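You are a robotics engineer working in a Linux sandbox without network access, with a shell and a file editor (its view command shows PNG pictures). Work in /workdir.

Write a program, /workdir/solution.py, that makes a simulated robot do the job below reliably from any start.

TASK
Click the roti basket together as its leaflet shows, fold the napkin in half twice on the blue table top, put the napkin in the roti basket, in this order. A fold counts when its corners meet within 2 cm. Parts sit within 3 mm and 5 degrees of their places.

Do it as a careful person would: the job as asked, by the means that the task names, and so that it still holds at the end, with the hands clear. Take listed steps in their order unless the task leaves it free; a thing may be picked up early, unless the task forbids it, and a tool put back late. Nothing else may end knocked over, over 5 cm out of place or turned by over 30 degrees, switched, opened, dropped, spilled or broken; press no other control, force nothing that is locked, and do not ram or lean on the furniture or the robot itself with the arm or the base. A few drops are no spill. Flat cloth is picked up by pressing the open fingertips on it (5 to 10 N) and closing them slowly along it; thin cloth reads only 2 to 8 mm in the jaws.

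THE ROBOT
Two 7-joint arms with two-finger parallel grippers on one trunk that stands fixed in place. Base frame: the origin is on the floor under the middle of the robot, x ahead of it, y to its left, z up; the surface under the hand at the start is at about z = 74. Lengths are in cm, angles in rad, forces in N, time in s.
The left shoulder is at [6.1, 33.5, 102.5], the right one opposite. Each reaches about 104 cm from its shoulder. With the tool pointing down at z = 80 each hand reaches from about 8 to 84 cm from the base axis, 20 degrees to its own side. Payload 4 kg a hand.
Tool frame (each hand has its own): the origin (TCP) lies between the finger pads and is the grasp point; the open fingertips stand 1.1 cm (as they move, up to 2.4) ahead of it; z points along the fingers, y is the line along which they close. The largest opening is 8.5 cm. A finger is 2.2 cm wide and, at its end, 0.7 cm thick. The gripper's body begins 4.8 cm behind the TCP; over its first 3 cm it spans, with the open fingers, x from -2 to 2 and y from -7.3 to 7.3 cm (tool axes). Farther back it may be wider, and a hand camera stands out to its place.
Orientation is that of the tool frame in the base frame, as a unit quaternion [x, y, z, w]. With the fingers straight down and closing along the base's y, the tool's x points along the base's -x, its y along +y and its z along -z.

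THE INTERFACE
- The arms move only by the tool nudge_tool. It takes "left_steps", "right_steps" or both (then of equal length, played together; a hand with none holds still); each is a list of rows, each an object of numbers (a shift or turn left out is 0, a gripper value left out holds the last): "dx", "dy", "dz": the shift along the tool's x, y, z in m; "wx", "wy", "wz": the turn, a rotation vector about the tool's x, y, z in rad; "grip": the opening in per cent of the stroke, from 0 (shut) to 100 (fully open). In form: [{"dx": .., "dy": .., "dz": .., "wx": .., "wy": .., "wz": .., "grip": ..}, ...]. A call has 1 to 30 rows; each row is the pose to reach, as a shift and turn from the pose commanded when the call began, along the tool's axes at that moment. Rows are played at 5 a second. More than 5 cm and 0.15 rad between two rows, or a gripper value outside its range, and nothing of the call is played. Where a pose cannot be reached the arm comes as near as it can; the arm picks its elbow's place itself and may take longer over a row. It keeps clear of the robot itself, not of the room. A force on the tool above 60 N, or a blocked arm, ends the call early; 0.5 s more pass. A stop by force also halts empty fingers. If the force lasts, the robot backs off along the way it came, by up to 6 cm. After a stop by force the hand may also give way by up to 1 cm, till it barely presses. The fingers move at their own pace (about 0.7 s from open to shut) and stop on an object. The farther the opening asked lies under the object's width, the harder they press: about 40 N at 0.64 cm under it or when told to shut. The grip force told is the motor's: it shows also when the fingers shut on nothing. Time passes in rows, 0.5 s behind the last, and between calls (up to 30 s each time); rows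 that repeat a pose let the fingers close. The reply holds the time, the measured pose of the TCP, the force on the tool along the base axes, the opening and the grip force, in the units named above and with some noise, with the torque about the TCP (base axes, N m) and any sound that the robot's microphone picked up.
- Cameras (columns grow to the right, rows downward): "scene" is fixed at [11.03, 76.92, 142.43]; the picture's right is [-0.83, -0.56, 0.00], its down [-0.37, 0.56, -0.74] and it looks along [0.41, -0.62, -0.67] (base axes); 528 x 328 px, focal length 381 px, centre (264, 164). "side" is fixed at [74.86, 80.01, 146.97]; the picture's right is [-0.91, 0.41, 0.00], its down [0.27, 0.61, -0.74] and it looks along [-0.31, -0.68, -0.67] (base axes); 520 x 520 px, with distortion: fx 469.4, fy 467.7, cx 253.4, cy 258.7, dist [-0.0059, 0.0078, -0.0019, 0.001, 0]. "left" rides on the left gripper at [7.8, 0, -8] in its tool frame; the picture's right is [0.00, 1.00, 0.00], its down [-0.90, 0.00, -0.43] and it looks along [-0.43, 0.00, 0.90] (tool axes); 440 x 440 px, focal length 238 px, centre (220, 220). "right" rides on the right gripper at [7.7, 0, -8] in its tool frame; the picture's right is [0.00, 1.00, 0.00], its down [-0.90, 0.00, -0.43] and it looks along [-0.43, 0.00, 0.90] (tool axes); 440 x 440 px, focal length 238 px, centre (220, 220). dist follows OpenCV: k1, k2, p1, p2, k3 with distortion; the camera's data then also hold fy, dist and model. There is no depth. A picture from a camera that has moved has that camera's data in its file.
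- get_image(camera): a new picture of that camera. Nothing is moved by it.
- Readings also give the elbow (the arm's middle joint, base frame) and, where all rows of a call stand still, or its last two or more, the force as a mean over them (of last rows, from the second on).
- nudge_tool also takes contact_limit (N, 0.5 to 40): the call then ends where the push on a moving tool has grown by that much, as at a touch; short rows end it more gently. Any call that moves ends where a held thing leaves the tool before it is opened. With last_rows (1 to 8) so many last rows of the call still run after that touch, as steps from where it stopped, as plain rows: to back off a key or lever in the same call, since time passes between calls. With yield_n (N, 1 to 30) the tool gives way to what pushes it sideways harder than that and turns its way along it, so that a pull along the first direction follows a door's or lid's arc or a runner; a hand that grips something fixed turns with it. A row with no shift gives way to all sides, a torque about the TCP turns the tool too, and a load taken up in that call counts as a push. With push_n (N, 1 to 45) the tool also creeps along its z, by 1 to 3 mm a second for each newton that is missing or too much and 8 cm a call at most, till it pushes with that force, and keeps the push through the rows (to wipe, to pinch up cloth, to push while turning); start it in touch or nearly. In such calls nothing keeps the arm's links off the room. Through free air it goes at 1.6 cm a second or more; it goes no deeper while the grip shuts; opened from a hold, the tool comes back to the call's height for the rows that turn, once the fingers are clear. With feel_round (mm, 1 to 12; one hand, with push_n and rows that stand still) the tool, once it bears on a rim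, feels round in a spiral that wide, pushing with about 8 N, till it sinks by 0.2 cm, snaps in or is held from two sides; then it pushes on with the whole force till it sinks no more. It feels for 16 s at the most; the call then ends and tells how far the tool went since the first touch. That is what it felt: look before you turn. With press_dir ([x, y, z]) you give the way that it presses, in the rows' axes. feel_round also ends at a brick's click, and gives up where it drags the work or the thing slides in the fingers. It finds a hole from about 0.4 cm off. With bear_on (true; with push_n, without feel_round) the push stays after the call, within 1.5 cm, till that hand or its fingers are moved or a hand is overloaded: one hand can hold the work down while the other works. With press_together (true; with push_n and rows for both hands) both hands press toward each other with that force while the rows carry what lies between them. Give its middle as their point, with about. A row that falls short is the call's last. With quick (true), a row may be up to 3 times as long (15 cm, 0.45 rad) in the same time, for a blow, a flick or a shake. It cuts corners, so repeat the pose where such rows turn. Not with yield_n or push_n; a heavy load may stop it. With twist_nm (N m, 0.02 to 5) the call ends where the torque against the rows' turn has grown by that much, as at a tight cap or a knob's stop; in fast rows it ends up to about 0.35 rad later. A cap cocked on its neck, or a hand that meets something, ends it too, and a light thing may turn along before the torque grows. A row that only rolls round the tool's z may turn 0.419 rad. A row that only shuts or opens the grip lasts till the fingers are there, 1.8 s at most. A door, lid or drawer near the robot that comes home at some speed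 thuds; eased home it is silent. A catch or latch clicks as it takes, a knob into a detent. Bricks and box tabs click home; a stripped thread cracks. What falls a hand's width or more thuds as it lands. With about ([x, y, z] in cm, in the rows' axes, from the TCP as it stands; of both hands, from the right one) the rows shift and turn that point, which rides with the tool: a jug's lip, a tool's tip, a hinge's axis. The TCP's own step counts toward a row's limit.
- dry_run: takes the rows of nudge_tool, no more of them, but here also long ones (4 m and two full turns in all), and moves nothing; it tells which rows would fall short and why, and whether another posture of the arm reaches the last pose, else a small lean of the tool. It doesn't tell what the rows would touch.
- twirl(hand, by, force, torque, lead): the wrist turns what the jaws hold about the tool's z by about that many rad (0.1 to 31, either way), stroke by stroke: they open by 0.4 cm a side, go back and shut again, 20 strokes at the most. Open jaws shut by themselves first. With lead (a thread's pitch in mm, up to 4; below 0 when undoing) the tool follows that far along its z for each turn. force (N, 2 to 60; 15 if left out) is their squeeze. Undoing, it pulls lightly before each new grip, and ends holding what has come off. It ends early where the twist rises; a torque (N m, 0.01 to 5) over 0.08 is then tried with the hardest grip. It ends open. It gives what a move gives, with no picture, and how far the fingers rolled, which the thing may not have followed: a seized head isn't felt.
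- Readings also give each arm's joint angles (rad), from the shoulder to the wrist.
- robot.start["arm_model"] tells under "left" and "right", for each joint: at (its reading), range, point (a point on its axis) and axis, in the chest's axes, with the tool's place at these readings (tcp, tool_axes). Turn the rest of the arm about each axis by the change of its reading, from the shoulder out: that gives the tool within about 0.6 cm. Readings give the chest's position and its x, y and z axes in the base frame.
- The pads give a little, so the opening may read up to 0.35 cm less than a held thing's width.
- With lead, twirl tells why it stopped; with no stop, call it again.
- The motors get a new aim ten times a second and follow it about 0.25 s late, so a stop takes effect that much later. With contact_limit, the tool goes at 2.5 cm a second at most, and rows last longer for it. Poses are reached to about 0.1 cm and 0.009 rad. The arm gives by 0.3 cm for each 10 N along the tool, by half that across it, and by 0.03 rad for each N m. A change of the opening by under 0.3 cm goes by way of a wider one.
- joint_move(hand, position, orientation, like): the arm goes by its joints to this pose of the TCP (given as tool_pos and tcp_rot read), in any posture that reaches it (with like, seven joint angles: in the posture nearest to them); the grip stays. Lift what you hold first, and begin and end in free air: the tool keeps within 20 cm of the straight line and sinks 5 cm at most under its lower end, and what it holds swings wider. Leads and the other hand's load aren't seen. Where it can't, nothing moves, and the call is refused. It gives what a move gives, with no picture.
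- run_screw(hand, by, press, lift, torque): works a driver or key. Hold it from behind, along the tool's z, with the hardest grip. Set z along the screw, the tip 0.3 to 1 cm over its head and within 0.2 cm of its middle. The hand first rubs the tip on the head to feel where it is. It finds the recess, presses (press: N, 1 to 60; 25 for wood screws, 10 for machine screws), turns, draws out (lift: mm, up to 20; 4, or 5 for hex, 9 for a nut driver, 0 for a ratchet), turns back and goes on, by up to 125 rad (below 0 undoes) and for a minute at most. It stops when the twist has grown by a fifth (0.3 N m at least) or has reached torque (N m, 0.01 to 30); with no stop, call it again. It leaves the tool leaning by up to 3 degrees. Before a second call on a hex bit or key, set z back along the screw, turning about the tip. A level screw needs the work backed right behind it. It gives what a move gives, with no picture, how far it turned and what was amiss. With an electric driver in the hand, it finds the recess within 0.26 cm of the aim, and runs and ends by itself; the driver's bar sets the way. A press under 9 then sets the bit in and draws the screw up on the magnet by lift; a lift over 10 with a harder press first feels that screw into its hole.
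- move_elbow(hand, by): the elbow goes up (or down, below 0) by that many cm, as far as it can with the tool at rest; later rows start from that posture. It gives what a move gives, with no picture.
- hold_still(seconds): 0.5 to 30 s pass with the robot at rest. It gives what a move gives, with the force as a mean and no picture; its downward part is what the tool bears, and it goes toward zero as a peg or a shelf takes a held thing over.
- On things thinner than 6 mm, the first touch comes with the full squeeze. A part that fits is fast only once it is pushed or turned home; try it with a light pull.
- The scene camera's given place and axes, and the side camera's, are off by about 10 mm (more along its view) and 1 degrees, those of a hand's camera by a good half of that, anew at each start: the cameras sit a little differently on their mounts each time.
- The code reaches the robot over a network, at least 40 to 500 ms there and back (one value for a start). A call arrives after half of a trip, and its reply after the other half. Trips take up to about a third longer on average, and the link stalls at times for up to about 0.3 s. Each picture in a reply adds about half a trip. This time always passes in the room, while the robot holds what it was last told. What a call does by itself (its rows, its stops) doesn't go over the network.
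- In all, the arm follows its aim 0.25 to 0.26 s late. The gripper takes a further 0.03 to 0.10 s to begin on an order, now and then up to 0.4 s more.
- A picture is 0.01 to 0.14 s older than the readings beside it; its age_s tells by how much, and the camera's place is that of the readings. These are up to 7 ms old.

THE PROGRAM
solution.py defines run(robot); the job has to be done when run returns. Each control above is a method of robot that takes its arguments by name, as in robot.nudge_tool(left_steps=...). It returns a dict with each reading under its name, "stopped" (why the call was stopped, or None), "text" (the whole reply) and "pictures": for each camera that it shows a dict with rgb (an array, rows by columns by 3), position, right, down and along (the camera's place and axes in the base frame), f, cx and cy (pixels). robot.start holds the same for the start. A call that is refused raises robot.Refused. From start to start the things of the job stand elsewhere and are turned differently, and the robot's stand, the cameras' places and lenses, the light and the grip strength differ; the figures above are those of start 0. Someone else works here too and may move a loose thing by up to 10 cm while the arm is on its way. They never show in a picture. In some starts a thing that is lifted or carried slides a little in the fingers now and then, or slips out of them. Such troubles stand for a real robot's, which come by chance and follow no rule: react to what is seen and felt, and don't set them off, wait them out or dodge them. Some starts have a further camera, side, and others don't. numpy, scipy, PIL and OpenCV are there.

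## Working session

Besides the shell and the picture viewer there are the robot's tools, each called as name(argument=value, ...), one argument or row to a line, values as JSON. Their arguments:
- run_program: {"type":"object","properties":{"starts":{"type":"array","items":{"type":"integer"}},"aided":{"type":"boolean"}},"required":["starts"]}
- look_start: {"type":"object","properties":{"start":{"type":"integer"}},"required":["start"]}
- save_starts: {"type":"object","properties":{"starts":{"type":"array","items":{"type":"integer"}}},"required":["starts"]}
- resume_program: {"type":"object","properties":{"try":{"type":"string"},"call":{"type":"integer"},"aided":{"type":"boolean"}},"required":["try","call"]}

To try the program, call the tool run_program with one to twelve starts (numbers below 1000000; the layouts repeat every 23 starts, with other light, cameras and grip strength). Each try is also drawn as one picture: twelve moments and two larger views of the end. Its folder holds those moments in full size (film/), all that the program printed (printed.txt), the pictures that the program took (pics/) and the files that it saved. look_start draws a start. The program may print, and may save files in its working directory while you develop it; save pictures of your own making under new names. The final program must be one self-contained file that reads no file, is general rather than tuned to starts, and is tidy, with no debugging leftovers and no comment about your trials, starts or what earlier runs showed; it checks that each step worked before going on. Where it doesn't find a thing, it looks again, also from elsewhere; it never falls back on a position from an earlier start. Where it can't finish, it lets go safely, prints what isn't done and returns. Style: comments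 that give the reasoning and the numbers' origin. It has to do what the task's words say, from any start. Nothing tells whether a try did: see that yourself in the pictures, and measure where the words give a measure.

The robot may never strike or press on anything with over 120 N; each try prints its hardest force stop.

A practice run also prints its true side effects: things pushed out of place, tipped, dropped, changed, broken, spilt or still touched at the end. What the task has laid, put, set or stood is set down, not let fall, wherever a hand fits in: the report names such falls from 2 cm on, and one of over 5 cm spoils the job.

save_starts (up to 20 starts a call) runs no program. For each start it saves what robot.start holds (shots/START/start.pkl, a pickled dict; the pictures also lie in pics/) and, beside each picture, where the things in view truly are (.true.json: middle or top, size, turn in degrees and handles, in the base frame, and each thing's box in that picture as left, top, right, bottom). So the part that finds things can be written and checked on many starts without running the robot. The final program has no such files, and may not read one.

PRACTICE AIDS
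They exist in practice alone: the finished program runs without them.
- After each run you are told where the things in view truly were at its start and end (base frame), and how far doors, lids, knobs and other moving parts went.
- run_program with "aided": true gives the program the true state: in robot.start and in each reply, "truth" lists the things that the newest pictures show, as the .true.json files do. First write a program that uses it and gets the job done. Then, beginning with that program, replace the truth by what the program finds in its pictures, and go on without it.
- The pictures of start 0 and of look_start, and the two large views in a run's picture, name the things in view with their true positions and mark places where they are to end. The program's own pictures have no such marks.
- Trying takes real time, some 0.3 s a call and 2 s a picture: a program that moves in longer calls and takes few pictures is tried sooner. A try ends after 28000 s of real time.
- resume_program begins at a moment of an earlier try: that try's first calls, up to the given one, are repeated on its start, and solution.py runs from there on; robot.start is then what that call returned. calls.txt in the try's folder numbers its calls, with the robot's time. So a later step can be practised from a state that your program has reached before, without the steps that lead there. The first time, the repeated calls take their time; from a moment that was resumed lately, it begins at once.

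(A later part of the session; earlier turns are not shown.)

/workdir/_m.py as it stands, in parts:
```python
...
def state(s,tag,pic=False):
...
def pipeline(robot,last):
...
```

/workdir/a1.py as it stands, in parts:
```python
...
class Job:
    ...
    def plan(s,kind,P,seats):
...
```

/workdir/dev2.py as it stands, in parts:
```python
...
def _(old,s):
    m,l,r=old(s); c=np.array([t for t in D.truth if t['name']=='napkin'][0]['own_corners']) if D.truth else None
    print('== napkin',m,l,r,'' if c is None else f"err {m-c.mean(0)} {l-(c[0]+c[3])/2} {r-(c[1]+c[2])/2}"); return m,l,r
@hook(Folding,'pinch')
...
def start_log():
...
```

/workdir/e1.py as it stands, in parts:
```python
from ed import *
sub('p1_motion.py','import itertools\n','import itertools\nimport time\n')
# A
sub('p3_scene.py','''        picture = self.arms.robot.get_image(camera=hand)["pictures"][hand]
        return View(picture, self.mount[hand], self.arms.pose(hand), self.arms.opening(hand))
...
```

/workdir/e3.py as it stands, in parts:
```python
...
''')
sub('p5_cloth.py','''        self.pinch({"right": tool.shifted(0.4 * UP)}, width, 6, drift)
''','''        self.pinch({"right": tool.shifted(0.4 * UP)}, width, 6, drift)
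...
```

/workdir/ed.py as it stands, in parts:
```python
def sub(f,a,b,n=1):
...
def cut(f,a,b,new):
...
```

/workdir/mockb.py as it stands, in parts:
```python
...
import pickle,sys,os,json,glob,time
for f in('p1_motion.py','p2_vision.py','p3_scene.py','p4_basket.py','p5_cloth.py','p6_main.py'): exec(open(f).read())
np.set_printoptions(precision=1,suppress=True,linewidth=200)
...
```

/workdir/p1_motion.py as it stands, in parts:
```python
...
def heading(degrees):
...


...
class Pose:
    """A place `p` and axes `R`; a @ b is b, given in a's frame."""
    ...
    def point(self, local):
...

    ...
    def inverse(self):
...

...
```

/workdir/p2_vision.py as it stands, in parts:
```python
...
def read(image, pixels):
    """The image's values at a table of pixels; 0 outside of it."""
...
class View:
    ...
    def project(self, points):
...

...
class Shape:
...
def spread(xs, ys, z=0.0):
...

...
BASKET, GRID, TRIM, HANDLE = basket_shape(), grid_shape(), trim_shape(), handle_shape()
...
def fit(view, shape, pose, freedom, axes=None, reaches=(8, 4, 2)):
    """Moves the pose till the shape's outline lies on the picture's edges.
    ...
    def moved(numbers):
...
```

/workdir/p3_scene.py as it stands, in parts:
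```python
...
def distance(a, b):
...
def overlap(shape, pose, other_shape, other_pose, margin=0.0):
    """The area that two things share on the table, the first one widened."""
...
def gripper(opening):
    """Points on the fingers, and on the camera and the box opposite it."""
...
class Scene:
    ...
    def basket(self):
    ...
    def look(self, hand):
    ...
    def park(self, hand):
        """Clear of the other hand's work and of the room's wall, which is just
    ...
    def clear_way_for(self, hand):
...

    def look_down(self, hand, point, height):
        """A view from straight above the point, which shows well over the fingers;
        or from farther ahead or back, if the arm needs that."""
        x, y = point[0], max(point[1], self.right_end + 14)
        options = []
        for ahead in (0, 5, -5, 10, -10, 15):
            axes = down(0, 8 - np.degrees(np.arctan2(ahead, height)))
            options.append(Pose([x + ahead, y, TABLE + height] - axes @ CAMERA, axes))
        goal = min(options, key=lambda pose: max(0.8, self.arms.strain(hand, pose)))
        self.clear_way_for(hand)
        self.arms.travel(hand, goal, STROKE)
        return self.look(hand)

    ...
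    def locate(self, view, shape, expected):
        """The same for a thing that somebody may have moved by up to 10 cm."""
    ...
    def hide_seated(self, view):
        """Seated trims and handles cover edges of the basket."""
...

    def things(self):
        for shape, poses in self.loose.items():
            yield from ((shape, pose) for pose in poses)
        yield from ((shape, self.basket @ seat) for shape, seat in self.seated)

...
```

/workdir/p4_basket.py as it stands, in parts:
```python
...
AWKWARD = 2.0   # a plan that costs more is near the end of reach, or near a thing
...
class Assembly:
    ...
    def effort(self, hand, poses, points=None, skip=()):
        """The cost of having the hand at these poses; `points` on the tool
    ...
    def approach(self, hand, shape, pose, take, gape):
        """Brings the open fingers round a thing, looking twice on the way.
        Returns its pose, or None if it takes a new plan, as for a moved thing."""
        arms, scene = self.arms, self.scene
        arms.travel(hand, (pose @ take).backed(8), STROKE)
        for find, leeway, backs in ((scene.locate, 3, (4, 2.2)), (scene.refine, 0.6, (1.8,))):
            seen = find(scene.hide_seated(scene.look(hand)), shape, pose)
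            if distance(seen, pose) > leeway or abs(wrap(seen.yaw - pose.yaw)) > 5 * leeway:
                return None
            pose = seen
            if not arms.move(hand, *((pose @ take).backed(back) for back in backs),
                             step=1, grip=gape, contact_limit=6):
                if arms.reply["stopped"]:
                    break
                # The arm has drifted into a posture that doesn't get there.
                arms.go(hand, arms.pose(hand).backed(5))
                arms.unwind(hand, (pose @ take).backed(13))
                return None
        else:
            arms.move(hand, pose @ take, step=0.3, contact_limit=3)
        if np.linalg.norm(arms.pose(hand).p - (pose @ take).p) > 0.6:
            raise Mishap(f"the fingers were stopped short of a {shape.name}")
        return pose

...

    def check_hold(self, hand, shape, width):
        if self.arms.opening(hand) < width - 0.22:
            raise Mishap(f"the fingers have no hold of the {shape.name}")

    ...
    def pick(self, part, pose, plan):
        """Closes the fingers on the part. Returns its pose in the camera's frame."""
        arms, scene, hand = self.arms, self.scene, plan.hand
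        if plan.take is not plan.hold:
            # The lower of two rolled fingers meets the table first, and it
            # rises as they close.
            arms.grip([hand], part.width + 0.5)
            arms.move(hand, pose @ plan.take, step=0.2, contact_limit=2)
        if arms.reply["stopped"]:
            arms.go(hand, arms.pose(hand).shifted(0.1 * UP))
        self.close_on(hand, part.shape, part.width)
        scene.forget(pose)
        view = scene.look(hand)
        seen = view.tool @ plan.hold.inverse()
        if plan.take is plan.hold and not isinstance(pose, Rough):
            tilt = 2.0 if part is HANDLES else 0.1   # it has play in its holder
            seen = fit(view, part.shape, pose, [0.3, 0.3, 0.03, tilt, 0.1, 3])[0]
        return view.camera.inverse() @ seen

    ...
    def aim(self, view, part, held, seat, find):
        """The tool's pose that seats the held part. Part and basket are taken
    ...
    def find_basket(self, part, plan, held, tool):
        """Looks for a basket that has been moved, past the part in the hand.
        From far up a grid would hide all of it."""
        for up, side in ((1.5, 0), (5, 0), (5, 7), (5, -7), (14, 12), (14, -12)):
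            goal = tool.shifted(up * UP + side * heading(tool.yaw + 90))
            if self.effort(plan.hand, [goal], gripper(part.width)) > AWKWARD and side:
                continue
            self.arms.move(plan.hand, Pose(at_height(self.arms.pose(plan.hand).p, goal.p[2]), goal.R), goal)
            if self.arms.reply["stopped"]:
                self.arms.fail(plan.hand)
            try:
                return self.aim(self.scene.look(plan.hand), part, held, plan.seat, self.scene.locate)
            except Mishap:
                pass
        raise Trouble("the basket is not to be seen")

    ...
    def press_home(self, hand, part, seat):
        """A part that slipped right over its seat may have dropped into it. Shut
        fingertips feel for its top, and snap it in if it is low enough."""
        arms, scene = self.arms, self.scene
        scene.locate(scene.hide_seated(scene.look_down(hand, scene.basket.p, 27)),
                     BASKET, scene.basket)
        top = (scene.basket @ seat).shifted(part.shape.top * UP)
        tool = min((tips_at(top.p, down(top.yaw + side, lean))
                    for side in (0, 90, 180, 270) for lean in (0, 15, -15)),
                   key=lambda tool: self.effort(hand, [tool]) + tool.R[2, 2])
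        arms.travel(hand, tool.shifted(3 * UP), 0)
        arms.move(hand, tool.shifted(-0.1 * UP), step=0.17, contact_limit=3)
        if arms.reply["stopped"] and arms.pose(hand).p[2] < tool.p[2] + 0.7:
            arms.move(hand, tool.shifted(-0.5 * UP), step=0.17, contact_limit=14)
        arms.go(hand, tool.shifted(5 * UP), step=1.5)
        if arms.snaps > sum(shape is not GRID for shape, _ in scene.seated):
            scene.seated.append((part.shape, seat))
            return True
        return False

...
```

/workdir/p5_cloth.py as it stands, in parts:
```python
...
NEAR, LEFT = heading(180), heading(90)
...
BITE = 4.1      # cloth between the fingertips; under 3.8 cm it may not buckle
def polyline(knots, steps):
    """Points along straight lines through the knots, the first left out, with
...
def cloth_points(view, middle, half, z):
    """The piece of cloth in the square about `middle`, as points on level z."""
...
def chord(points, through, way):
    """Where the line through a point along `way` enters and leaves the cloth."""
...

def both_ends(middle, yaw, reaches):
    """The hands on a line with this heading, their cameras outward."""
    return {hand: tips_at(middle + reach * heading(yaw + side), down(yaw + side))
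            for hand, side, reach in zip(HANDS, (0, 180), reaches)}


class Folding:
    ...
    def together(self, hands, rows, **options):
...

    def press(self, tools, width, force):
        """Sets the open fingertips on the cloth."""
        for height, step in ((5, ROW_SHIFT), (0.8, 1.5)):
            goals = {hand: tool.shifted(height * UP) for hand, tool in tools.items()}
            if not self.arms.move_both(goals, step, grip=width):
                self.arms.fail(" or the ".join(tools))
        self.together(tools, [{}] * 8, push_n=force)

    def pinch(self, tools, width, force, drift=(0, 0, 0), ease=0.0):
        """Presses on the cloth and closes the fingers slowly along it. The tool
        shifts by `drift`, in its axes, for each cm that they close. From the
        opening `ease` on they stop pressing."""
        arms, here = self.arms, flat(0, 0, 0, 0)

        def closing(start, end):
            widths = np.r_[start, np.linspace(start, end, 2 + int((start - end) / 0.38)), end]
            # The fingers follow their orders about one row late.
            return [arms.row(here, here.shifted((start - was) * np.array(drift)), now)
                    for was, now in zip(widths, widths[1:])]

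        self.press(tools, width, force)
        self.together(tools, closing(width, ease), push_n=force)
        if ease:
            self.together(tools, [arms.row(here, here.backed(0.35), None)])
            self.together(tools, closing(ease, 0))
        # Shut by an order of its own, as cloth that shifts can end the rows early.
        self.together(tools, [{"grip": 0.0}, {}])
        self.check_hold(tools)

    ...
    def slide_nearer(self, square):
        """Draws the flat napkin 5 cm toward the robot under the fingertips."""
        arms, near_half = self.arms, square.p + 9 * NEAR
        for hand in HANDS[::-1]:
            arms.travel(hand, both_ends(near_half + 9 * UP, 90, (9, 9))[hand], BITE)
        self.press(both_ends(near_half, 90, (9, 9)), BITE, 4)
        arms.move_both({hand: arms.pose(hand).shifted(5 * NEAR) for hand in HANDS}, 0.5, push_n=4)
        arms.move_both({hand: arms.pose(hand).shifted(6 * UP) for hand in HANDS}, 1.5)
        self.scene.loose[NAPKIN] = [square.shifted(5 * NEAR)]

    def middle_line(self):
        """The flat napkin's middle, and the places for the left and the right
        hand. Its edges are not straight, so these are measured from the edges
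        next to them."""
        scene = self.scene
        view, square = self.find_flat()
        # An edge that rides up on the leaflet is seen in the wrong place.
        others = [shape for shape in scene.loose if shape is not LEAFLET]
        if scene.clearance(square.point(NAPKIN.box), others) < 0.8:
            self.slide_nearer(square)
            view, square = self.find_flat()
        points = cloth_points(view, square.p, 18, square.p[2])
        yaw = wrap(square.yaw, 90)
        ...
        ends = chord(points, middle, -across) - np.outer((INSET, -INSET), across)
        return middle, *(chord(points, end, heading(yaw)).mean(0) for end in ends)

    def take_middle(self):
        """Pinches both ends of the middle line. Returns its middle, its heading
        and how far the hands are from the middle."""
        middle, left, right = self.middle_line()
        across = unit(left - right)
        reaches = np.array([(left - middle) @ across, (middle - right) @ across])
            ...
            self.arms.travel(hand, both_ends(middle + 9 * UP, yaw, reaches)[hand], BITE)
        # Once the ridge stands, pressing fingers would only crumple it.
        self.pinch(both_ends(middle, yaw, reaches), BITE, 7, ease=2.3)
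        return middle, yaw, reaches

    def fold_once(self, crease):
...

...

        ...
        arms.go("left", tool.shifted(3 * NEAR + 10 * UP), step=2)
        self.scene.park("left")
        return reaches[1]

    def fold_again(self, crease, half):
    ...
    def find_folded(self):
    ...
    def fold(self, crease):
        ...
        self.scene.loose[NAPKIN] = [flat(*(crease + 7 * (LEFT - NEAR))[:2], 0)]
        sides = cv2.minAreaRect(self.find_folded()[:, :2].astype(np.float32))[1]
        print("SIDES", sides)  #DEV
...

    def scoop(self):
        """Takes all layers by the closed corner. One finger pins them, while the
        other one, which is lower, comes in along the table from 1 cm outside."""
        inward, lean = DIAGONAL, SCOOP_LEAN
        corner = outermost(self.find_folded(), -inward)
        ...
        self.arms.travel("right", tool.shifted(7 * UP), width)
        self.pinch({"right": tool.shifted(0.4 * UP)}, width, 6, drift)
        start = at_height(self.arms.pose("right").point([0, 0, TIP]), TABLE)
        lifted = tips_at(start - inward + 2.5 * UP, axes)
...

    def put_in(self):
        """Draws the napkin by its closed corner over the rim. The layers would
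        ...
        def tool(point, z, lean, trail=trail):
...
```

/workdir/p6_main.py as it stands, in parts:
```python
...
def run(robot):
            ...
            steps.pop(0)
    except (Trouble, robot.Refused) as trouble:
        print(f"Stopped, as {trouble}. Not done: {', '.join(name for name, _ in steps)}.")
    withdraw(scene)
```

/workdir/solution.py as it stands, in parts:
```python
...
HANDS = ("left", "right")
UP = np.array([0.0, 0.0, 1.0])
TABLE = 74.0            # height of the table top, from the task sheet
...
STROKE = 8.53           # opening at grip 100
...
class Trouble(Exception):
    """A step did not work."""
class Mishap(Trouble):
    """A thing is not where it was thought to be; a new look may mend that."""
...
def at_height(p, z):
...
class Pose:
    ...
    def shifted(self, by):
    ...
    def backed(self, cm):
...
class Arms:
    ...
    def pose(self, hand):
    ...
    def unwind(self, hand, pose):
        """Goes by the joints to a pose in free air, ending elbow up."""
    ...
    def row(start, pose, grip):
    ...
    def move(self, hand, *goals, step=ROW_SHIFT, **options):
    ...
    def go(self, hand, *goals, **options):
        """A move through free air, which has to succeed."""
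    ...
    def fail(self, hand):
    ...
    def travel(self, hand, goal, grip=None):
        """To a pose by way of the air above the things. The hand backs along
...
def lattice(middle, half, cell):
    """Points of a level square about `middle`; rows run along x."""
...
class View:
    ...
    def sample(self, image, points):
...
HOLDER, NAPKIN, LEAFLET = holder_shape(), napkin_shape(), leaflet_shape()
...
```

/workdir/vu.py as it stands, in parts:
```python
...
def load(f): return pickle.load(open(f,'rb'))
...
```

```bash
cd /workdir; ls runs/056_start638 runs/056_start638/film; ls runs/056_start638/pics | wc -l; cat runs/056_start*/printed.txt; cmp solution.py bak4/final_056.py && echo same; tail -5 runs/056_start638/calls.txt | cut -c1-250
```

```text
runs/056_start638:
calls.txt
film
film.png
pics
printed.txt
solution.py

runs/056_start638/film:
00_0s.png
01_31s.png
02_74s.png
03_109s.png
04_154s.png
05_195s.png
06_271s.png
07_336s.png
08_474s.png
09_584s.png
10_766s.png
11_806s.png
304
the fingers were stopped short of a handle; looking again
it slipped out of the fingers; looking again
a grid is not where it was; looking again
it slipped out of the fingers; looking again
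a trim is not where it was; looking again
same
427 797.9 s nudge_tool
428 801.5 s nudge_tool
429 803.0 s nudge_tool
430 803.5 s get_image
431 806.1 s nudge_tool
```

View /workdir/runs/056_start638/film.png

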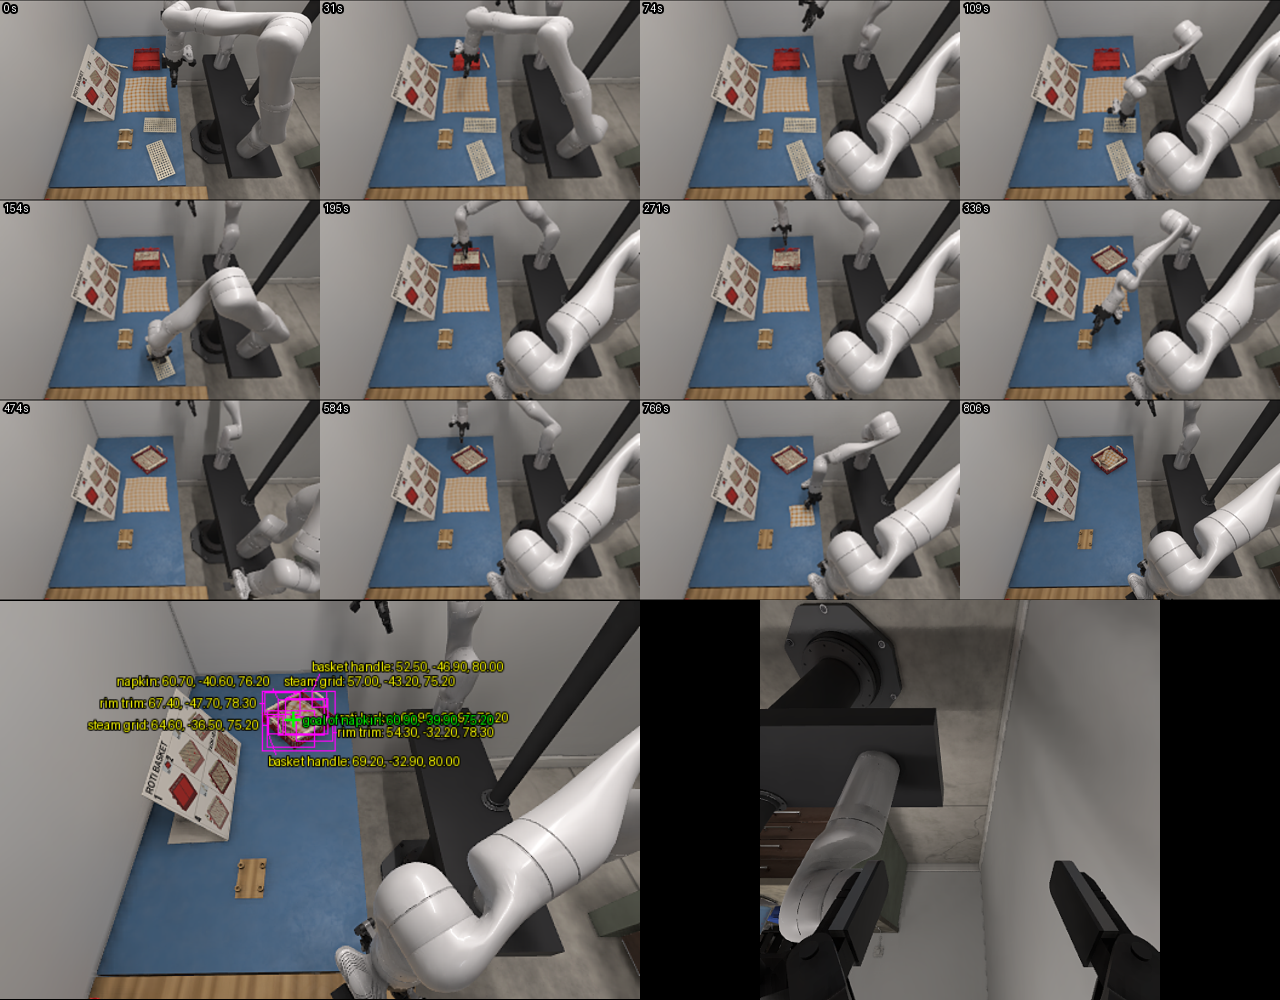

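```bash
cd /workdir && awk '$2>318 && $2<362' runs/056_start638/calls.txt | tr '\n' ';'; echo; ls runs/056_start638/pics | grep png | sed -n '40,62p' | tr '\n' ' '; echo; cat runs/056_start638/pics/050_*.json | head -40; cat mont.py; sed -n 268,306p p4_basket.py
```

```text
152 318.2 s nudge_tool;153 318.7 s get_image;154 321.2 s nudge_tool;155 321.7 s get_image;156 325.7 s nudge_tool;157 327.7 s nudge_tool;158 328.9 s nudge_tool;159 330.2 s nudge_tool;160 335.7 s nudge_tool;161 336.6 s nudge_tool;162 337.1 s get_image;163 340.4 s nudge_tool;164 340.9 s get_image;165 344.1 s nudge_tool;166 345.1 s nudge_tool;167 346.7 s nudge_tool;168 351.8 s nudge_tool;169 352.7 s nudge_tool;170 356.5 s nudge_tool;171 357.0 s get_image;172 360.2 s nudge_tool;173 360.7 s get_image;
144_right.png 148_right.png 151_right.png 158_right.png 160_right.png 171_right.png 173_right.png 176_right.png 180_right.png 185_right.png 188_right.png 196_right.png 198_right.png 206_left.png 208_left.png 210_left.png 212_left.png 214_left.png 216_left.png 218_left.png 222_right.png 224_right.png 226_right.png 
import sys, cv2, numpy as np
def montage(files, out, cols, scale=1.0):
    ims=[cv2.imread(f) if isinstance(f,str) else f for f in files]
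    ims=[i for i in ims if i is not None]
    if scale!=1: ims=[cv2.resize(i,None,fx=scale,fy=scale,interpolation=cv2.INTER_CUBIC) for i in ims]
    h=max(i.shape[0] for i in ims); w=max(i.shape[1] for i in ims)
    rows=(len(ims)+cols-1)//cols
    M=np.zeros((rows*h,cols*w,3),np.uint8)
    for k,i in enumerate(ims):
        M[k//cols*h:k//cols*h+i.shape[0],k%cols*w:k%cols*w+i.shape[1]]=i
    cv2.imwrite(out,M)
if __name__=='__main__':
    montage(sys.argv[4:],sys.argv[1],int(sys.argv[2]),float(sys.argv[3]))
    def carry(self, part, plan, start, goal):
        """Lifts the held part and takes it over the things to above the goal."""
        arms, hand = self.arms, plan.hand
        *first, last = self.lift(part, start)
        tool = arms.pose(hand)
        arms.go(hand, *map(tool.shifted, first), step=0.5)
        # It turns only where it has room in front of the leaflet.
        x, y, z = start.p + last
        start = flat(min(x, self.scene.near_edge + 33), y, start.yaw, z)
        way = self.swing(hand, plan.hold, start, Pose(at_height(goal.p, z), goal.R))[1]
        way = self.lowered(part, plan.hold, [tool.shifted(last), start @ plan.hold, *way])
        if not arms.move(hand, *way):
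            if arms.reply["stopped"]:
                arms.fail(hand)
            arms.travel(hand, way[-1])

    def set_down(self, part, plan):
        """From above the plan's goal on the table."""
        arms, hand, tool = self.arms, plan.hand, plan.goal @ plan.hold
        self.check_hold(hand, part.shape, part.width)
        arms.go(hand, tool.shifted(1.8 * UP), step=2)
        arms.move(hand, tool.shifted(0.05 * UP), step=0.2, contact_limit=2)
        self.scene.loose[part.shape].append(plan.goal)
        self.arms.let_go(hand, part.gape)

    def hand_over(self, giving, seats):
        """The left hand tips a lying handle's bar up, and the right one takes it.
        Each leans by 45 degrees. Returns what the right hand goes on with."""
        arms, scene = self.arms, self.scene
        if scene.loose[HANDLE]:
            needed = self.choose(HANDLES, seats)[1].seat
            seats = [seat for seat in seats if seat is not needed]
        tipped = giving.goal.shifted(4.5 * UP) @ Pose([0, 0, 0], turn([0, 1, 0], 45))
        arms.go("left", tipped @ giving.hold, step=1)
        self.check_hold("left", LYING, LYING_HANDLES.width)
        pose = arms.pose("left") @ giving.hold.inverse() @ RIGHTED
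        pose = Rough(pose.p, pose.R)
        plans = [Plan(0, "right", hold, hold, None, None)
                 for cost, _, hold in grasps(HANDLES) if cost == 0]cat: 'runs/056_start638/pics/050_*.json': No such file or directory
```

```bash
cd /workdir/runs/056_start638/pics && ls | sort -n | sed -n '1,400p' | grep png | tr '\n' ' ' | cut -c1-1500; echo; cat 198_right.json 2>/dev/null | head -30; for n in 144 148 151 158 160 171 173 176 180 185 188 196 198; do python -c "
import json;d=json.load(open('${n}_right.json'));print($n,{k:d[k] for k in d if k in('position','t','along')})"; done
```

```text
000_left.png 000_right.png 000_scene.png 000_side.png 005_left.png 006_right.png 010_right.png 014_left.png 016_left.png 019_left.png 021_left.png 024_left.png 028_right.png 031_right.png 033_right.png 036_right.png 038_right.png 041_right.png 045_left.png 049_right.png 052_right.png 057_right.png 062_right.png 065_right.png 077_left.png 079_left.png 084_left.png 095_right.png 097_right.png 102_right.png 106_right.png 109_right.png 118_right.png 120_right.png 125_right.png 129_right.png 132_right.png 137_right.png 140_right.png 144_right.png 148_right.png 151_right.png 158_right.png 160_right.png 171_right.png 173_right.png 176_right.png 180_right.png 185_right.png 188_right.png 196_right.png 198_right.png 206_left.png 208_left.png 210_left.png 212_left.png 214_left.png 216_left.png 218_left.png 222_right.png 224_right.png 226_right.png 228_right.png 230_right.png 232_right.png 234_right.png 238_left.png 240_left.png 242_left.png 244_left.png 246_left.png 248_left.png 250_left.png 253_left.png 255_left.png 257_left.png 259_left.png 261_left.png 263_left.png 265_left.png 267_left.png 270_left.png 272_left.png 274_left.png 276_left.png 278_left.png 280_left.png 282_left.png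 284_left.png 287_left.png 289_left.png 291_left.png 293_left.png 295_left.png 298_right.png 300_right.png 302_right.png 305_right.png 307_right.png 309_right.png 311_right.png 313_right.png 315_right.png 317_right.png 319_right.png 321_right.png 324_right.png 326_right.png 328_right.png 330_right.png 332_rig

{"position": [60.08, 26.42, 83.7], "right": [0.0014, 0.9068, 0.4215], "down": [0.495, -0.3669, 0.7876], "along": [0.8689, 0.2076, -0.4494], "f": 237.6, "cx": 220.0, "cy": 220.0, "age_s": 0.025}144 {'position': [86.96, -36.14, 87.69], 'along': [0.0831, -0.0225, -0.9963]}
148 {'position': [75.8, -44.82, 93.21], 'along': [0.0016, -0.0782, -0.9969]}
151 {'position': [72.75, -41.47, 92.91], 'along': [0.0056, -0.096, -0.9954]}
158 {'position': [70.46, -50.63, 94.19], 'along': [-0.4307, -0.0102, -0.9024]}
160 {'position': [70.6, -50.65, 88.45], 'along': [-0.4299, -0.0103, -0.9028]}
171 {'position': [57.88, -52.31, 95.34], 'along': [-0.2744, 0.3237, -0.9055]}
173 {'position': [76.08, 10.98, 94.38], 'along': [-0.1807, 0.5613, -0.8076]}
176 {'position': [77.21, 14.11, 90.15], 'along': [-0.1819, 0.5634, -0.806]}
180 {'position': [77.8, 15.31, 88.28], 'along': [-0.1774, 0.5653, -0.8056]}
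185 {'position': [44.79, -60.27, 93.37], 'along': [0.3135, 0.5013, -0.8064]}
188 {'position': [51.11, -54.87, 93.29], 'along': [0.2956, 0.4893, -0.8205]}
196 {'position': [57.0, 24.56, 88.19], 'along': [0.8688, 0.2077, -0.4495]}
198 {'position': [60.08, 26.42, 83.7], 'along': [0.8689, 0.2076, -0.4494]}
```

```bash
cd /workdir && P=runs/056_start638/pics; python mont.py v.png 3 1.2 $P/173_right.png $P/176_right.png $P/180_right.png $P/196_right.png $P/198_right.png $P/206_left.png; for n in $(ls $P | grep right.json | sed 's/_.*//' | awk '$1>345'); do python -c "
import json;d=json.load(open('$P/${n}_right.json'));print('$n',d['position'],d['along'])"; done | tail -32
```

```text
353 [48.29, -34.33, 98.21] [-0.2996, -0.0035, -0.9541]
355 [57.36, -40.63, 97.99] [-0.2994, -0.0034, -0.9541]
357 [71.85, -54.71, 101.11] [-0.2996, -0.0037, -0.9541]
359 [72.26, -36.97, 98.11] [-0.2985, -0.0002, -0.9544]
361 [62.55, -43.6, 97.94] [-0.2984, -0.0002, -0.9544]
364 [72.12, -49.99, 97.99] [-0.2986, -0.0003, -0.9544]
366 [68.01, -40.3, 98.01] [-0.2985, -0.0003, -0.9544]
368 [58.77, -46.81, 98.02] [-0.302, 0.0001, -0.9533]
370 [68.1, -53.4, 98.15] [-0.302, 0.0004, -0.9533]
372 [51.9, -54.69, 100.93] [-0.3021, 0.0001, -0.9533]
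374 [58.15, -37.4, 98.03] [-0.3019, 0.0005, -0.9533]
376 [48.57, -44.2, 98.0] [-0.3021, 0.0002, -0.9533]
378 [58.48, -50.42, 98.05] [-0.2973, -0.0049, -0.9548]
380 [53.9, -28.26, 98.28] [-0.2974, 0.0013, -0.9548]
382 [44.63, -34.89, 98.11] [-0.2973, 0.0014, -0.9548]
384 [53.89, -41.37, 98.1] [-0.2972, 0.0012, -0.9549]
390 [56.63, 24.48, 88.18] [0.8726, 0.208, -0.4418]
392 [60.43, 26.5, 83.85] [0.8727, 0.2042, -0.4435]
396 [61.41, 27.15, 82.41] [0.8711, 0.211, -0.4436]
401 [62.1, -23.86, 87.22] [0.7242, -0.5268, -0.445]
403 [60.59, -25.12, 87.26] [0.7198, -0.5329, -0.4449]
410 [62.6, -8.28, 110.04] [-0.2994, 0.0009, -0.9541]
431 [52.07, 20.53, 88.58] [-0.1237, -0.4108, -0.9033]
433 [48.08, 21.55, 86.13] [-0.0333, -0.43, -0.9022]
435 [47.69, 21.63, 86.1] [-0.0244, -0.4309, -0.902]
438 [47.31, 21.59, 86.07] [-0.0188, -0.4315, -0.902]
440 [46.99, 21.6, 86.07] [-0.0113, -0.4319, -0.9019]
442 [46.66, 21.7, 86.15] [-0.0042, -0.4321, -0.9018]
451 [53.44, 8.86, 101.91] [-0.2978, 0.0004, -0.9546]
453 [61.12, -40.23, 104.0] [-0.2978, 0.0003, -0.9546]
455 [53.39, 9.1, 101.76] [-0.3035, -0.0012, -0.9528]
479 [60.92, -40.28, 103.98] [-0.3046, 0.0029, -0.9524]
```

View /workdir/v.png

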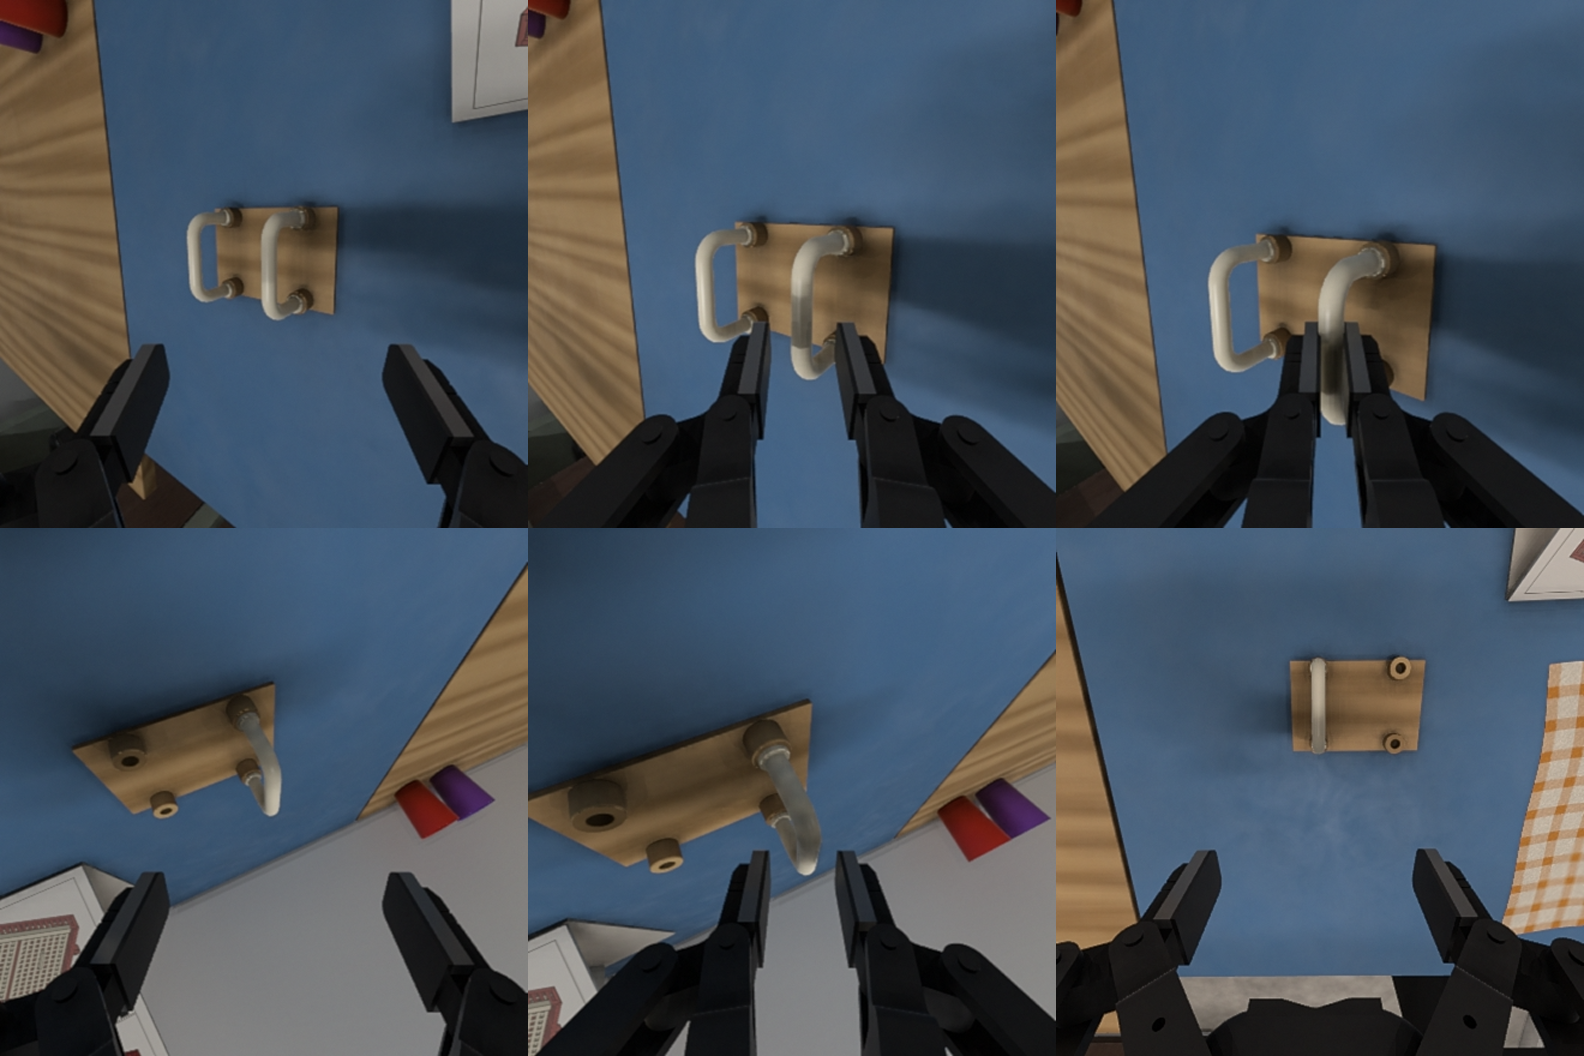

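```bash
cd /workdir && mkdir -p bak5 && cp p?_*.py bak5/ && cat > e4.py <<'E'
from ed import sub,cut
cut('p4_basket.py',"                if arms.reply[\"stopped\"]:\n                    break\n","        if np.linalg.norm(arms.pose(hand).p - (pose @ take).p) > 0.6:",
'''                # The hand has met something, or the arm has drifted into a
                # posture that doesn't get there.
                arms.go(hand, arms.pose(hand).backed(5))
                arms.unwind(hand, (pose @ take).backed(13))
                return None
        arms.move(hand, pose @ take, step=0.3, contact_limit=3)
''')
sub('p3_scene.py','''    def look_down(self, hand, point, height):
        """A view from straight above the point, which shows well over the fingers;
        or from farther ahead or back, if the arm needs that."""
''','''    def look_down(self, hand, point, height, alone=True):
        """A view from straight above the point, which shows well over the fingers;
        or from farther ahead or back, if the arm needs that. The other hand is
        parked first if this one is to be `alone`."""
''')
sub('p3_scene.py','''        self.clear_way_for(hand)
        self.arms.travel(hand, goal, STROKE)
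''','''        if alone:
            self.clear_way_for(hand)
        self.arms.travel(hand, goal, STROKE)
''')
f='p5_cloth.py'
sub(f,'''    def press(self, tools, width, force):
        """Sets the open fingertips on the cloth."""
''','''    def hover(self, tools, width):
        """Brings the open fingertips to just over the cloth."""
''')
sub(f,'''                self.arms.fail(" or the ".join(tools))
        self.together(tools, [{}] * 8, push_n=force)

    def pinch(self, tools, width, force, drift=(0, 0, 0), ease=0.0):
''','''                self.arms.fail(" or the ".join(tools))

    def pinch(self, hands, width, force, drift=(0, 0, 0), ease=0.0):
''')
cut(f,"        self.press(tools, width, force)\n","    def check_hold",'''        self.together(hands, [{}] * 8, push_n=force)
        self.together(hands, closing(width, ease), push_n=force)
        if ease:
            self.together(hands, [arms.row(here, here.backed(0.35), None)])
            self.together(hands, closing(ease, 0))
        # Shut by an order of its own, as cloth that shifts can end the rows early.
        self.together(hands, [{"grip": 0.0}, {}])
        self.check_hold(hands)

''')
sub(f,'''        self.press(both_ends(near_half, 90, (9, 9)), BITE, 4)
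''','''        self.hover(both_ends(near_half, 90, (9, 9)), BITE)
        self.together(HANDS, [{}] * 8, push_n=4)
''')
sub(f,'''        """The flat napkin's middle, and the places for the left and the right
        hand. Its edges are not straight, so these are measured from the edges
        next to them."""''','''        """A view of the flat napkin, its middle, and the places for the left and
        the right hand. Its edges are not straight, so these are measured from
        the edges next to them."""''')
sub(f,"        return middle, *(chord(points","        return view, middle, *(chord(points")
sub(f,'''    def take_middle(self):''','''    def check_unmoved(self, earlier):
        """The checks round the right hand have to lie as in the earlier view."""
        view = self.scene.look("right")
        points = lattice(at_height(view.tool.p, TABLE + NAPKIN.rest), 7, 0.2)
        shown = np.all([each.sample(each.clear, points) > 0.99 for each in (earlier, view)], 0)
        then, now = (each.sample(each.colour["tan"], points)[shown] for each in (earlier, view))
        print("UNMOVED", shown.sum(), np.corrcoef(then, now)[0, 1])  #DEV
        if not np.corrcoef(then, now)[0, 1] > 0.4:
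            raise Mishap("the napkin has been moved")

    def take_middle(self):''')
sub(f,"        middle, left, right = self.middle_line()\n","        view, middle, left, right = self.middle_line()\n")
sub(f,'''        # Once the ridge stands, pressing fingers would only crumple it.
        self.pinch(both_ends(middle, yaw, reaches), BITE, 7, ease=2.3)
''','''        self.hover(both_ends(middle, yaw, reaches), BITE)
        self.check_unmoved(view)
        # Once the ridge stands, pressing fingers would only crumple it.
        self.pinch(HANDS, BITE, 7, ease=2.3)
''')
sub(f,'''        self.scene.park("left")
        return reaches[1]
''','''        middle = crease - 7.5 * NEAR
        view = self.scene.look_down("left", middle + 8 * LEFT, 36, alone=False)
        check_fold(cloth_points(view, middle, 20, TABLE + 0.2), (15.5, 30.5))
        self.scene.park("left")
        return reaches[1]
''')
cut(f,"        sides = cv2.minAreaRect(self.find_folded()","    def scoop",'''        check_fold(self.find_folded(), (16, 16))

''')
sub(f,'''def both_ends(''','''def check_fold(points, size):
    """Where corners miss each other, a layer stands out and the cloth is larger
    than its `size` after a neat fold."""
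    sides = np.sort(cv2.minAreaRect(points[:, :2].astype(np.float32))[1])
    print("SIDES", sides)  #DEV
    if abs(sides - size).max() > 2.5:
        raise Trouble("the napkin's corners do not meet")


def both_ends(''')
sub(f,'''        self.pinch({"right": tool.shifted(0.4 * UP)}, width, 6, drift)
''','''        self.hover({"right": tool.shifted(0.4 * UP)}, width)
        self.pinch(["right"], width, 6, drift)
''')
sub(f,'''        other one, which is lower, comes in along the table from 1 cm outside."""''','''        other one, which is lower, comes in along the table from 1 cm outside.
        Returns the place that it lifts them from."""''')
sub('dev2.py',"m,l,r=old(s); c=","v,m,l,r=old(s); c=")
sub('dev2.py',"); return m,l,r","); return v,m,l,r")
E
python e4.py && cat > l11.py <<'E'
def run(robot):
    start_log(); pipeline(robot,lambda F:(state(F,'flat'),F.put_in(),state(F,'end')))
E
cat lab.py tr.py l11.py > _m.py; sh build.sh _m.py; python -m pyflakes p5_cloth.py 2>/dev/null | grep -v undefined | head; sh build.sh >/dev/null; python -m pyflakes solution.py 2>&1 | head; awk 'length>100{print FILENAME":"FNR": "$0}' p?_*.py | grep -v DEV
```

```text
2265 solution.py
python3.13: No module named pyflakes
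p2_vision.py:61:     rod = cv2.GaussianBlur(cv2.erode(rod, cv2.getStructuringElement(cv2.MORPH_ELLIPSE, (5, 5))), (0, 0), 1.5)
p2_vision.py:410:         return np.sum(view.project(moved(numbers).point(points)) * out, 1) + 0.25 * numbers[6] - goal
p3_scene.py:232:         pose, support = fit(view, shape, expected, [0.05, 0.05, 0.02, 0.05, 0.05, 0.25], reaches=(4, 2))
p4_basket.py:258:         underside = spread(*(np.linspace(-half, half, 2 + int(half)) for half in shape.half), -shape.rest)
p4_basket.py:263:         return [tool.shifted(-drop * (0.5 * all(free[max(0, k - 1):k + 2]) + 0.5 * all(free[max(0, k - 2):k + 3])))
p4_basket.py:349:             fits.append(fit(view, part.shape, start, [0.5, 0.03, 0.5, 2 * roll, 5, 0.5], axes)[::-1])
p4_basket.py:367:             self.arms.move(plan.hand, Pose(at_height(self.arms.pose(plan.hand).p, goal.p[2]), goal.R), goal)
p4_basket.py:371:                 return self.aim(self.scene.look(plan.hand), part, held, plan.seat, self.scene.locate)
p4_basket.py:520:             if plan.cost > 2.5 * AWKWARD and outside and overlap(shape, pose, BASKET, scene.basket, 4):
p4_basket.py:563:                 options.append((cost + (flip > 0) * 9 * (goal.R == scene.basket.R).all(), hold, end))
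p4_basket.py:581:                 if distance(scene.locate(scene.hide_seated(scene.look(hand)), BASKET, end), end) < 2:
p5_cloth.py:200:             poses = [both_ends(knot[:3], knot[3], reaches + knot[4]) for knot in polyline(knots, steps)]
p5_cloth.py:296:         scene.locate(scene.hide_seated(scene.look_down(hand, scene.basket.p, 30)), BASKET, scene.basket)
```

```bash
cd /workdir && cat > e5.py <<'E'
from ed import sub,cut
sub('p2_vision.py','''    rod = cv2.GaussianBlur(cv2.erode(rod, cv2.getStructuringElement(cv2.MORPH_ELLIPSE, (5, 5))), (0, 0), 1.5)
''','''    rod = cv2.erode(rod, cv2.getStructuringElement(cv2.MORPH_ELLIPSE, (5, 5)))
    rod = cv2.GaussianBlur(rod, (0, 0), 1.5)
''')
sub('p2_vision.py','''        return np.sum(view.project(moved(numbers).point(points)) * out, 1) + 0.25 * numbers[6] - goal
''','''        swell = 0.25 * numbers[6]
        return np.sum(view.project(moved(numbers).point(points)) * out, 1) + swell - goal
''')
sub('p3_scene.py','''        pose, support = fit(view, shape, expected, [0.05, 0.05, 0.02, 0.05, 0.05, 0.25], reaches=(4, 2))
''','''        freedom = [0.05, 0.05, 0.02, 0.05, 0.05, 0.25]
        pose, support = fit(view, shape, expected, freedom, reaches=(4, 2))
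''')
sub('p3_scene.py','''    def things(self):''','''    def locate_basket(self, view):
        return self.locate(self.hide_seated(view), BASKET, self.basket)

    def things(self):''')
f='p4_basket.py'
sub(f,'''        underside = spread(*(np.linspace(-half, half, 2 + int(half)) for half in shape.half), -shape.rest)
        points = np.vstack([gripper(part.width), hold.inverse().point(underside)])
''','''        xs, ys = (np.linspace(-half, half, 2 + int(half)) for half in shape.half)
        points = np.vstack([gripper(part.width), hold.inverse().point(spread(xs, ys, -shape.rest))])
''')
sub(f,'''        return [tool.shifted(-drop * (0.5 * all(free[max(0, k - 1):k + 2]) + 0.5 * all(free[max(0, k - 2):k + 3])))
                for k, tool in enumerate(tools)]
''','''        # It goes down and comes up again in two steps.
        return [tool.shifted(-drop * np.mean([all(free[max(0, k - n):k + n + 1]) for n in (1, 2)]))
                for k, tool in enumerate(tools)]
''')
sub(f,'''            fits.append(fit(view, part.shape, start, [0.5, 0.03, 0.5, 2 * roll, 5, 0.5], axes)[::-1])
''','''            pose, support = fit(view, part.shape, start, [0.5, 0.03, 0.5, 2 * roll, 5, 0.5], axes)
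            fits.append((support, pose))
''')
cut(f,'''        for up, side in ((1.5, 0), (5, 0)''','''        raise Trouble("the basket is not to be seen")''','''        arms, scene, hand = self.arms, self.scene, plan.hand
        for up, side in ((1.5, 0), (5, 0), (5, 7), (5, -7), (14, 12), (14, -12)):
            goal = tool.shifted(up * UP + side * heading(tool.yaw + 90))
            if self.effort(hand, [goal], gripper(part.width)) > AWKWARD and side:
                continue
            arms.move(hand, Pose(at_height(arms.pose(hand).p, goal.p[2]), goal.R), goal)
            if arms.reply["stopped"]:
                arms.fail(hand)
            try:
                return self.aim(scene.look(hand), part, held, plan.seat, scene.locate)
            except Mishap:
                pass
''')
sub(f,'''            if plan.cost > 2.5 * AWKWARD and outside and overlap(shape, pose, BASKET, scene.basket, 4):
''','''            hemmed_in = outside and overlap(shape, pose, BASKET, scene.basket, 4)
            if plan.cost > 2.5 * AWKWARD and hemmed_in:
''')
sub(f,'''                options.append((cost + (flip > 0) * 9 * (goal.R == scene.basket.R).all(), hold, end))
''','''                if flip and (goal.R == scene.basket.R).all():
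                    cost += 9   # it is only to be shifted
                options.append((cost, hold, end))
''')
sub(f,"distance(scene.locate(scene.hide_seated(scene.look(hand)), BASKET, end), end) < 2","distance(scene.locate_basket(scene.look(hand)), end) < 2")
sub(f,'''        scene.locate(scene.hide_seated(scene.look_down(hand, scene.basket.p, 27)),
                     BASKET, scene.basket)
''','''        scene.locate_basket(scene.look_down(hand, scene.basket.p, 27))
''')
f='p5_cloth.py'
sub(f,"scene.locate(scene.hide_seated(scene.look_down(hand, scene.basket.p, 30)), BASKET, scene.basket)","scene.locate_basket(scene.look_down(hand, scene.basket.p, 30))")
sub(f,'''            poses = [both_ends(knot[:3], knot[3], reaches + knot[4]) for knot in polyline(knots, steps)]
''','''            """Knots hold the crease's middle, its heading, and the hands' spread."""
            poses = [both_ends(knot[:3], knot[3], reaches + knot[4])
                     for knot in polyline(knots, steps)]
''')
sub('p6_main.py','''    except (Trouble, robot.Refused) as trouble:
        print(f"Stopped, as {trouble}. Not done: {', '.join(name for name, _ in steps)}.")
''','''    except Exception as trouble:    # whatever it is, the hands have to let go safely
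        print(f"Stopped: {trouble}. Not done: {', '.join(name for name, _ in steps)}.")
''')
s=open('p1_motion.py').read()
open('p1_motion.py','w').write('''"""Clicks the roti basket together, folds the napkin twice and puts it in.

All measuring is done with the two hand cameras, after they have been calibrated
on the checked napkin. Things are found by their colours and measured by fitting
their outlines. Parts are aimed by sight and seated by touch; one that slips or
has been moved is looked for and taken again. Lengths are in cm, angles in
degrees and forces in N, unless a name or a comment says otherwise."""

'''+s)
E
python e5.py; awk 'length>100{print FILENAME":"FNR": "$0}' p?_*.py | grep -v DEV; sh build.sh; python - <<'E'
import ast,builtins,re
src=open('solution.py').read(); t=ast.parse(src)
defs=[n.name for n in ast.walk(t) if isinstance(n,(ast.FunctionDef,ast.ClassDef))]+[x.id for n in t.body if isinstance(n,ast.Assign) for tg in n.targets for x in ast.walk(tg) if isinstance(x,ast.Name)]
print('unused',[d for d in defs if len(re.findall(r'\b'+d+r'\b',src))<2])
G={}; exec(src,G)
import symtable
def walk(tb):
    for s in tb.get_symbols():
        if s.is_global() and s.is_referenced() and s.get_name() not in G and not hasattr(builtins,s.get_name()): print('undefined',tb.get_name(),s.get_name())
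        if tb.get_type()=='function' and s.is_local() and not s.is_referenced() and not s.get_name().startswith(('_','.')) and s.get_name()!='self' and not any(s.get_name() in [q.get_name() for q in c.get_symbols()] for c in tb.get_children()): print('unused local',tb.get_name(),s.get_name())
    for c in tb.get_children(): walk(c)
walk(symtable.symtable(src,'s','exec'))
E
cat lab.py tr.py l11.py > _m.py; sh build.sh _m.py
```

```text
2085 solution.py
unused ['__matmul__']
undefined top x
undefined top y
unused local unwind span
unused local play grip
unused local move_both rows
unused local grip row
unused local fingers tip
unused local fingers pad
unused local fingers linkage
unused local fingers sign
unused local spread ys
unused local spread z
unused local block inward
unused local ring radius
unused local post x
unused local post y
unused local post radius
unused local handle_shape centre
unused local search view
unused local scores colour
unused local scores places
unused local fit met
unused local survey number
unused local survey like
unused local fallen_in middle
unused local fallen_in half
unused local is_new pixel
unused local forget pose
unused local calibrate shift
unused local calibrate back
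unused local locate others
unused local swing hold
unused local choose takes
unused local choose_lying spot
unused local lowered scene
unused local lowered points
unused local lowered drop
unused local lowered free
unused local lowered k
unused local hand_over needed
unused local aside end
unused local aside napkin
unused local install taken
unused local polyline steps
unused local both_ends middle
unused local both_ends yaw
unused local together rows
unused local hover height
unused local draw poses
2286 solution.py
```

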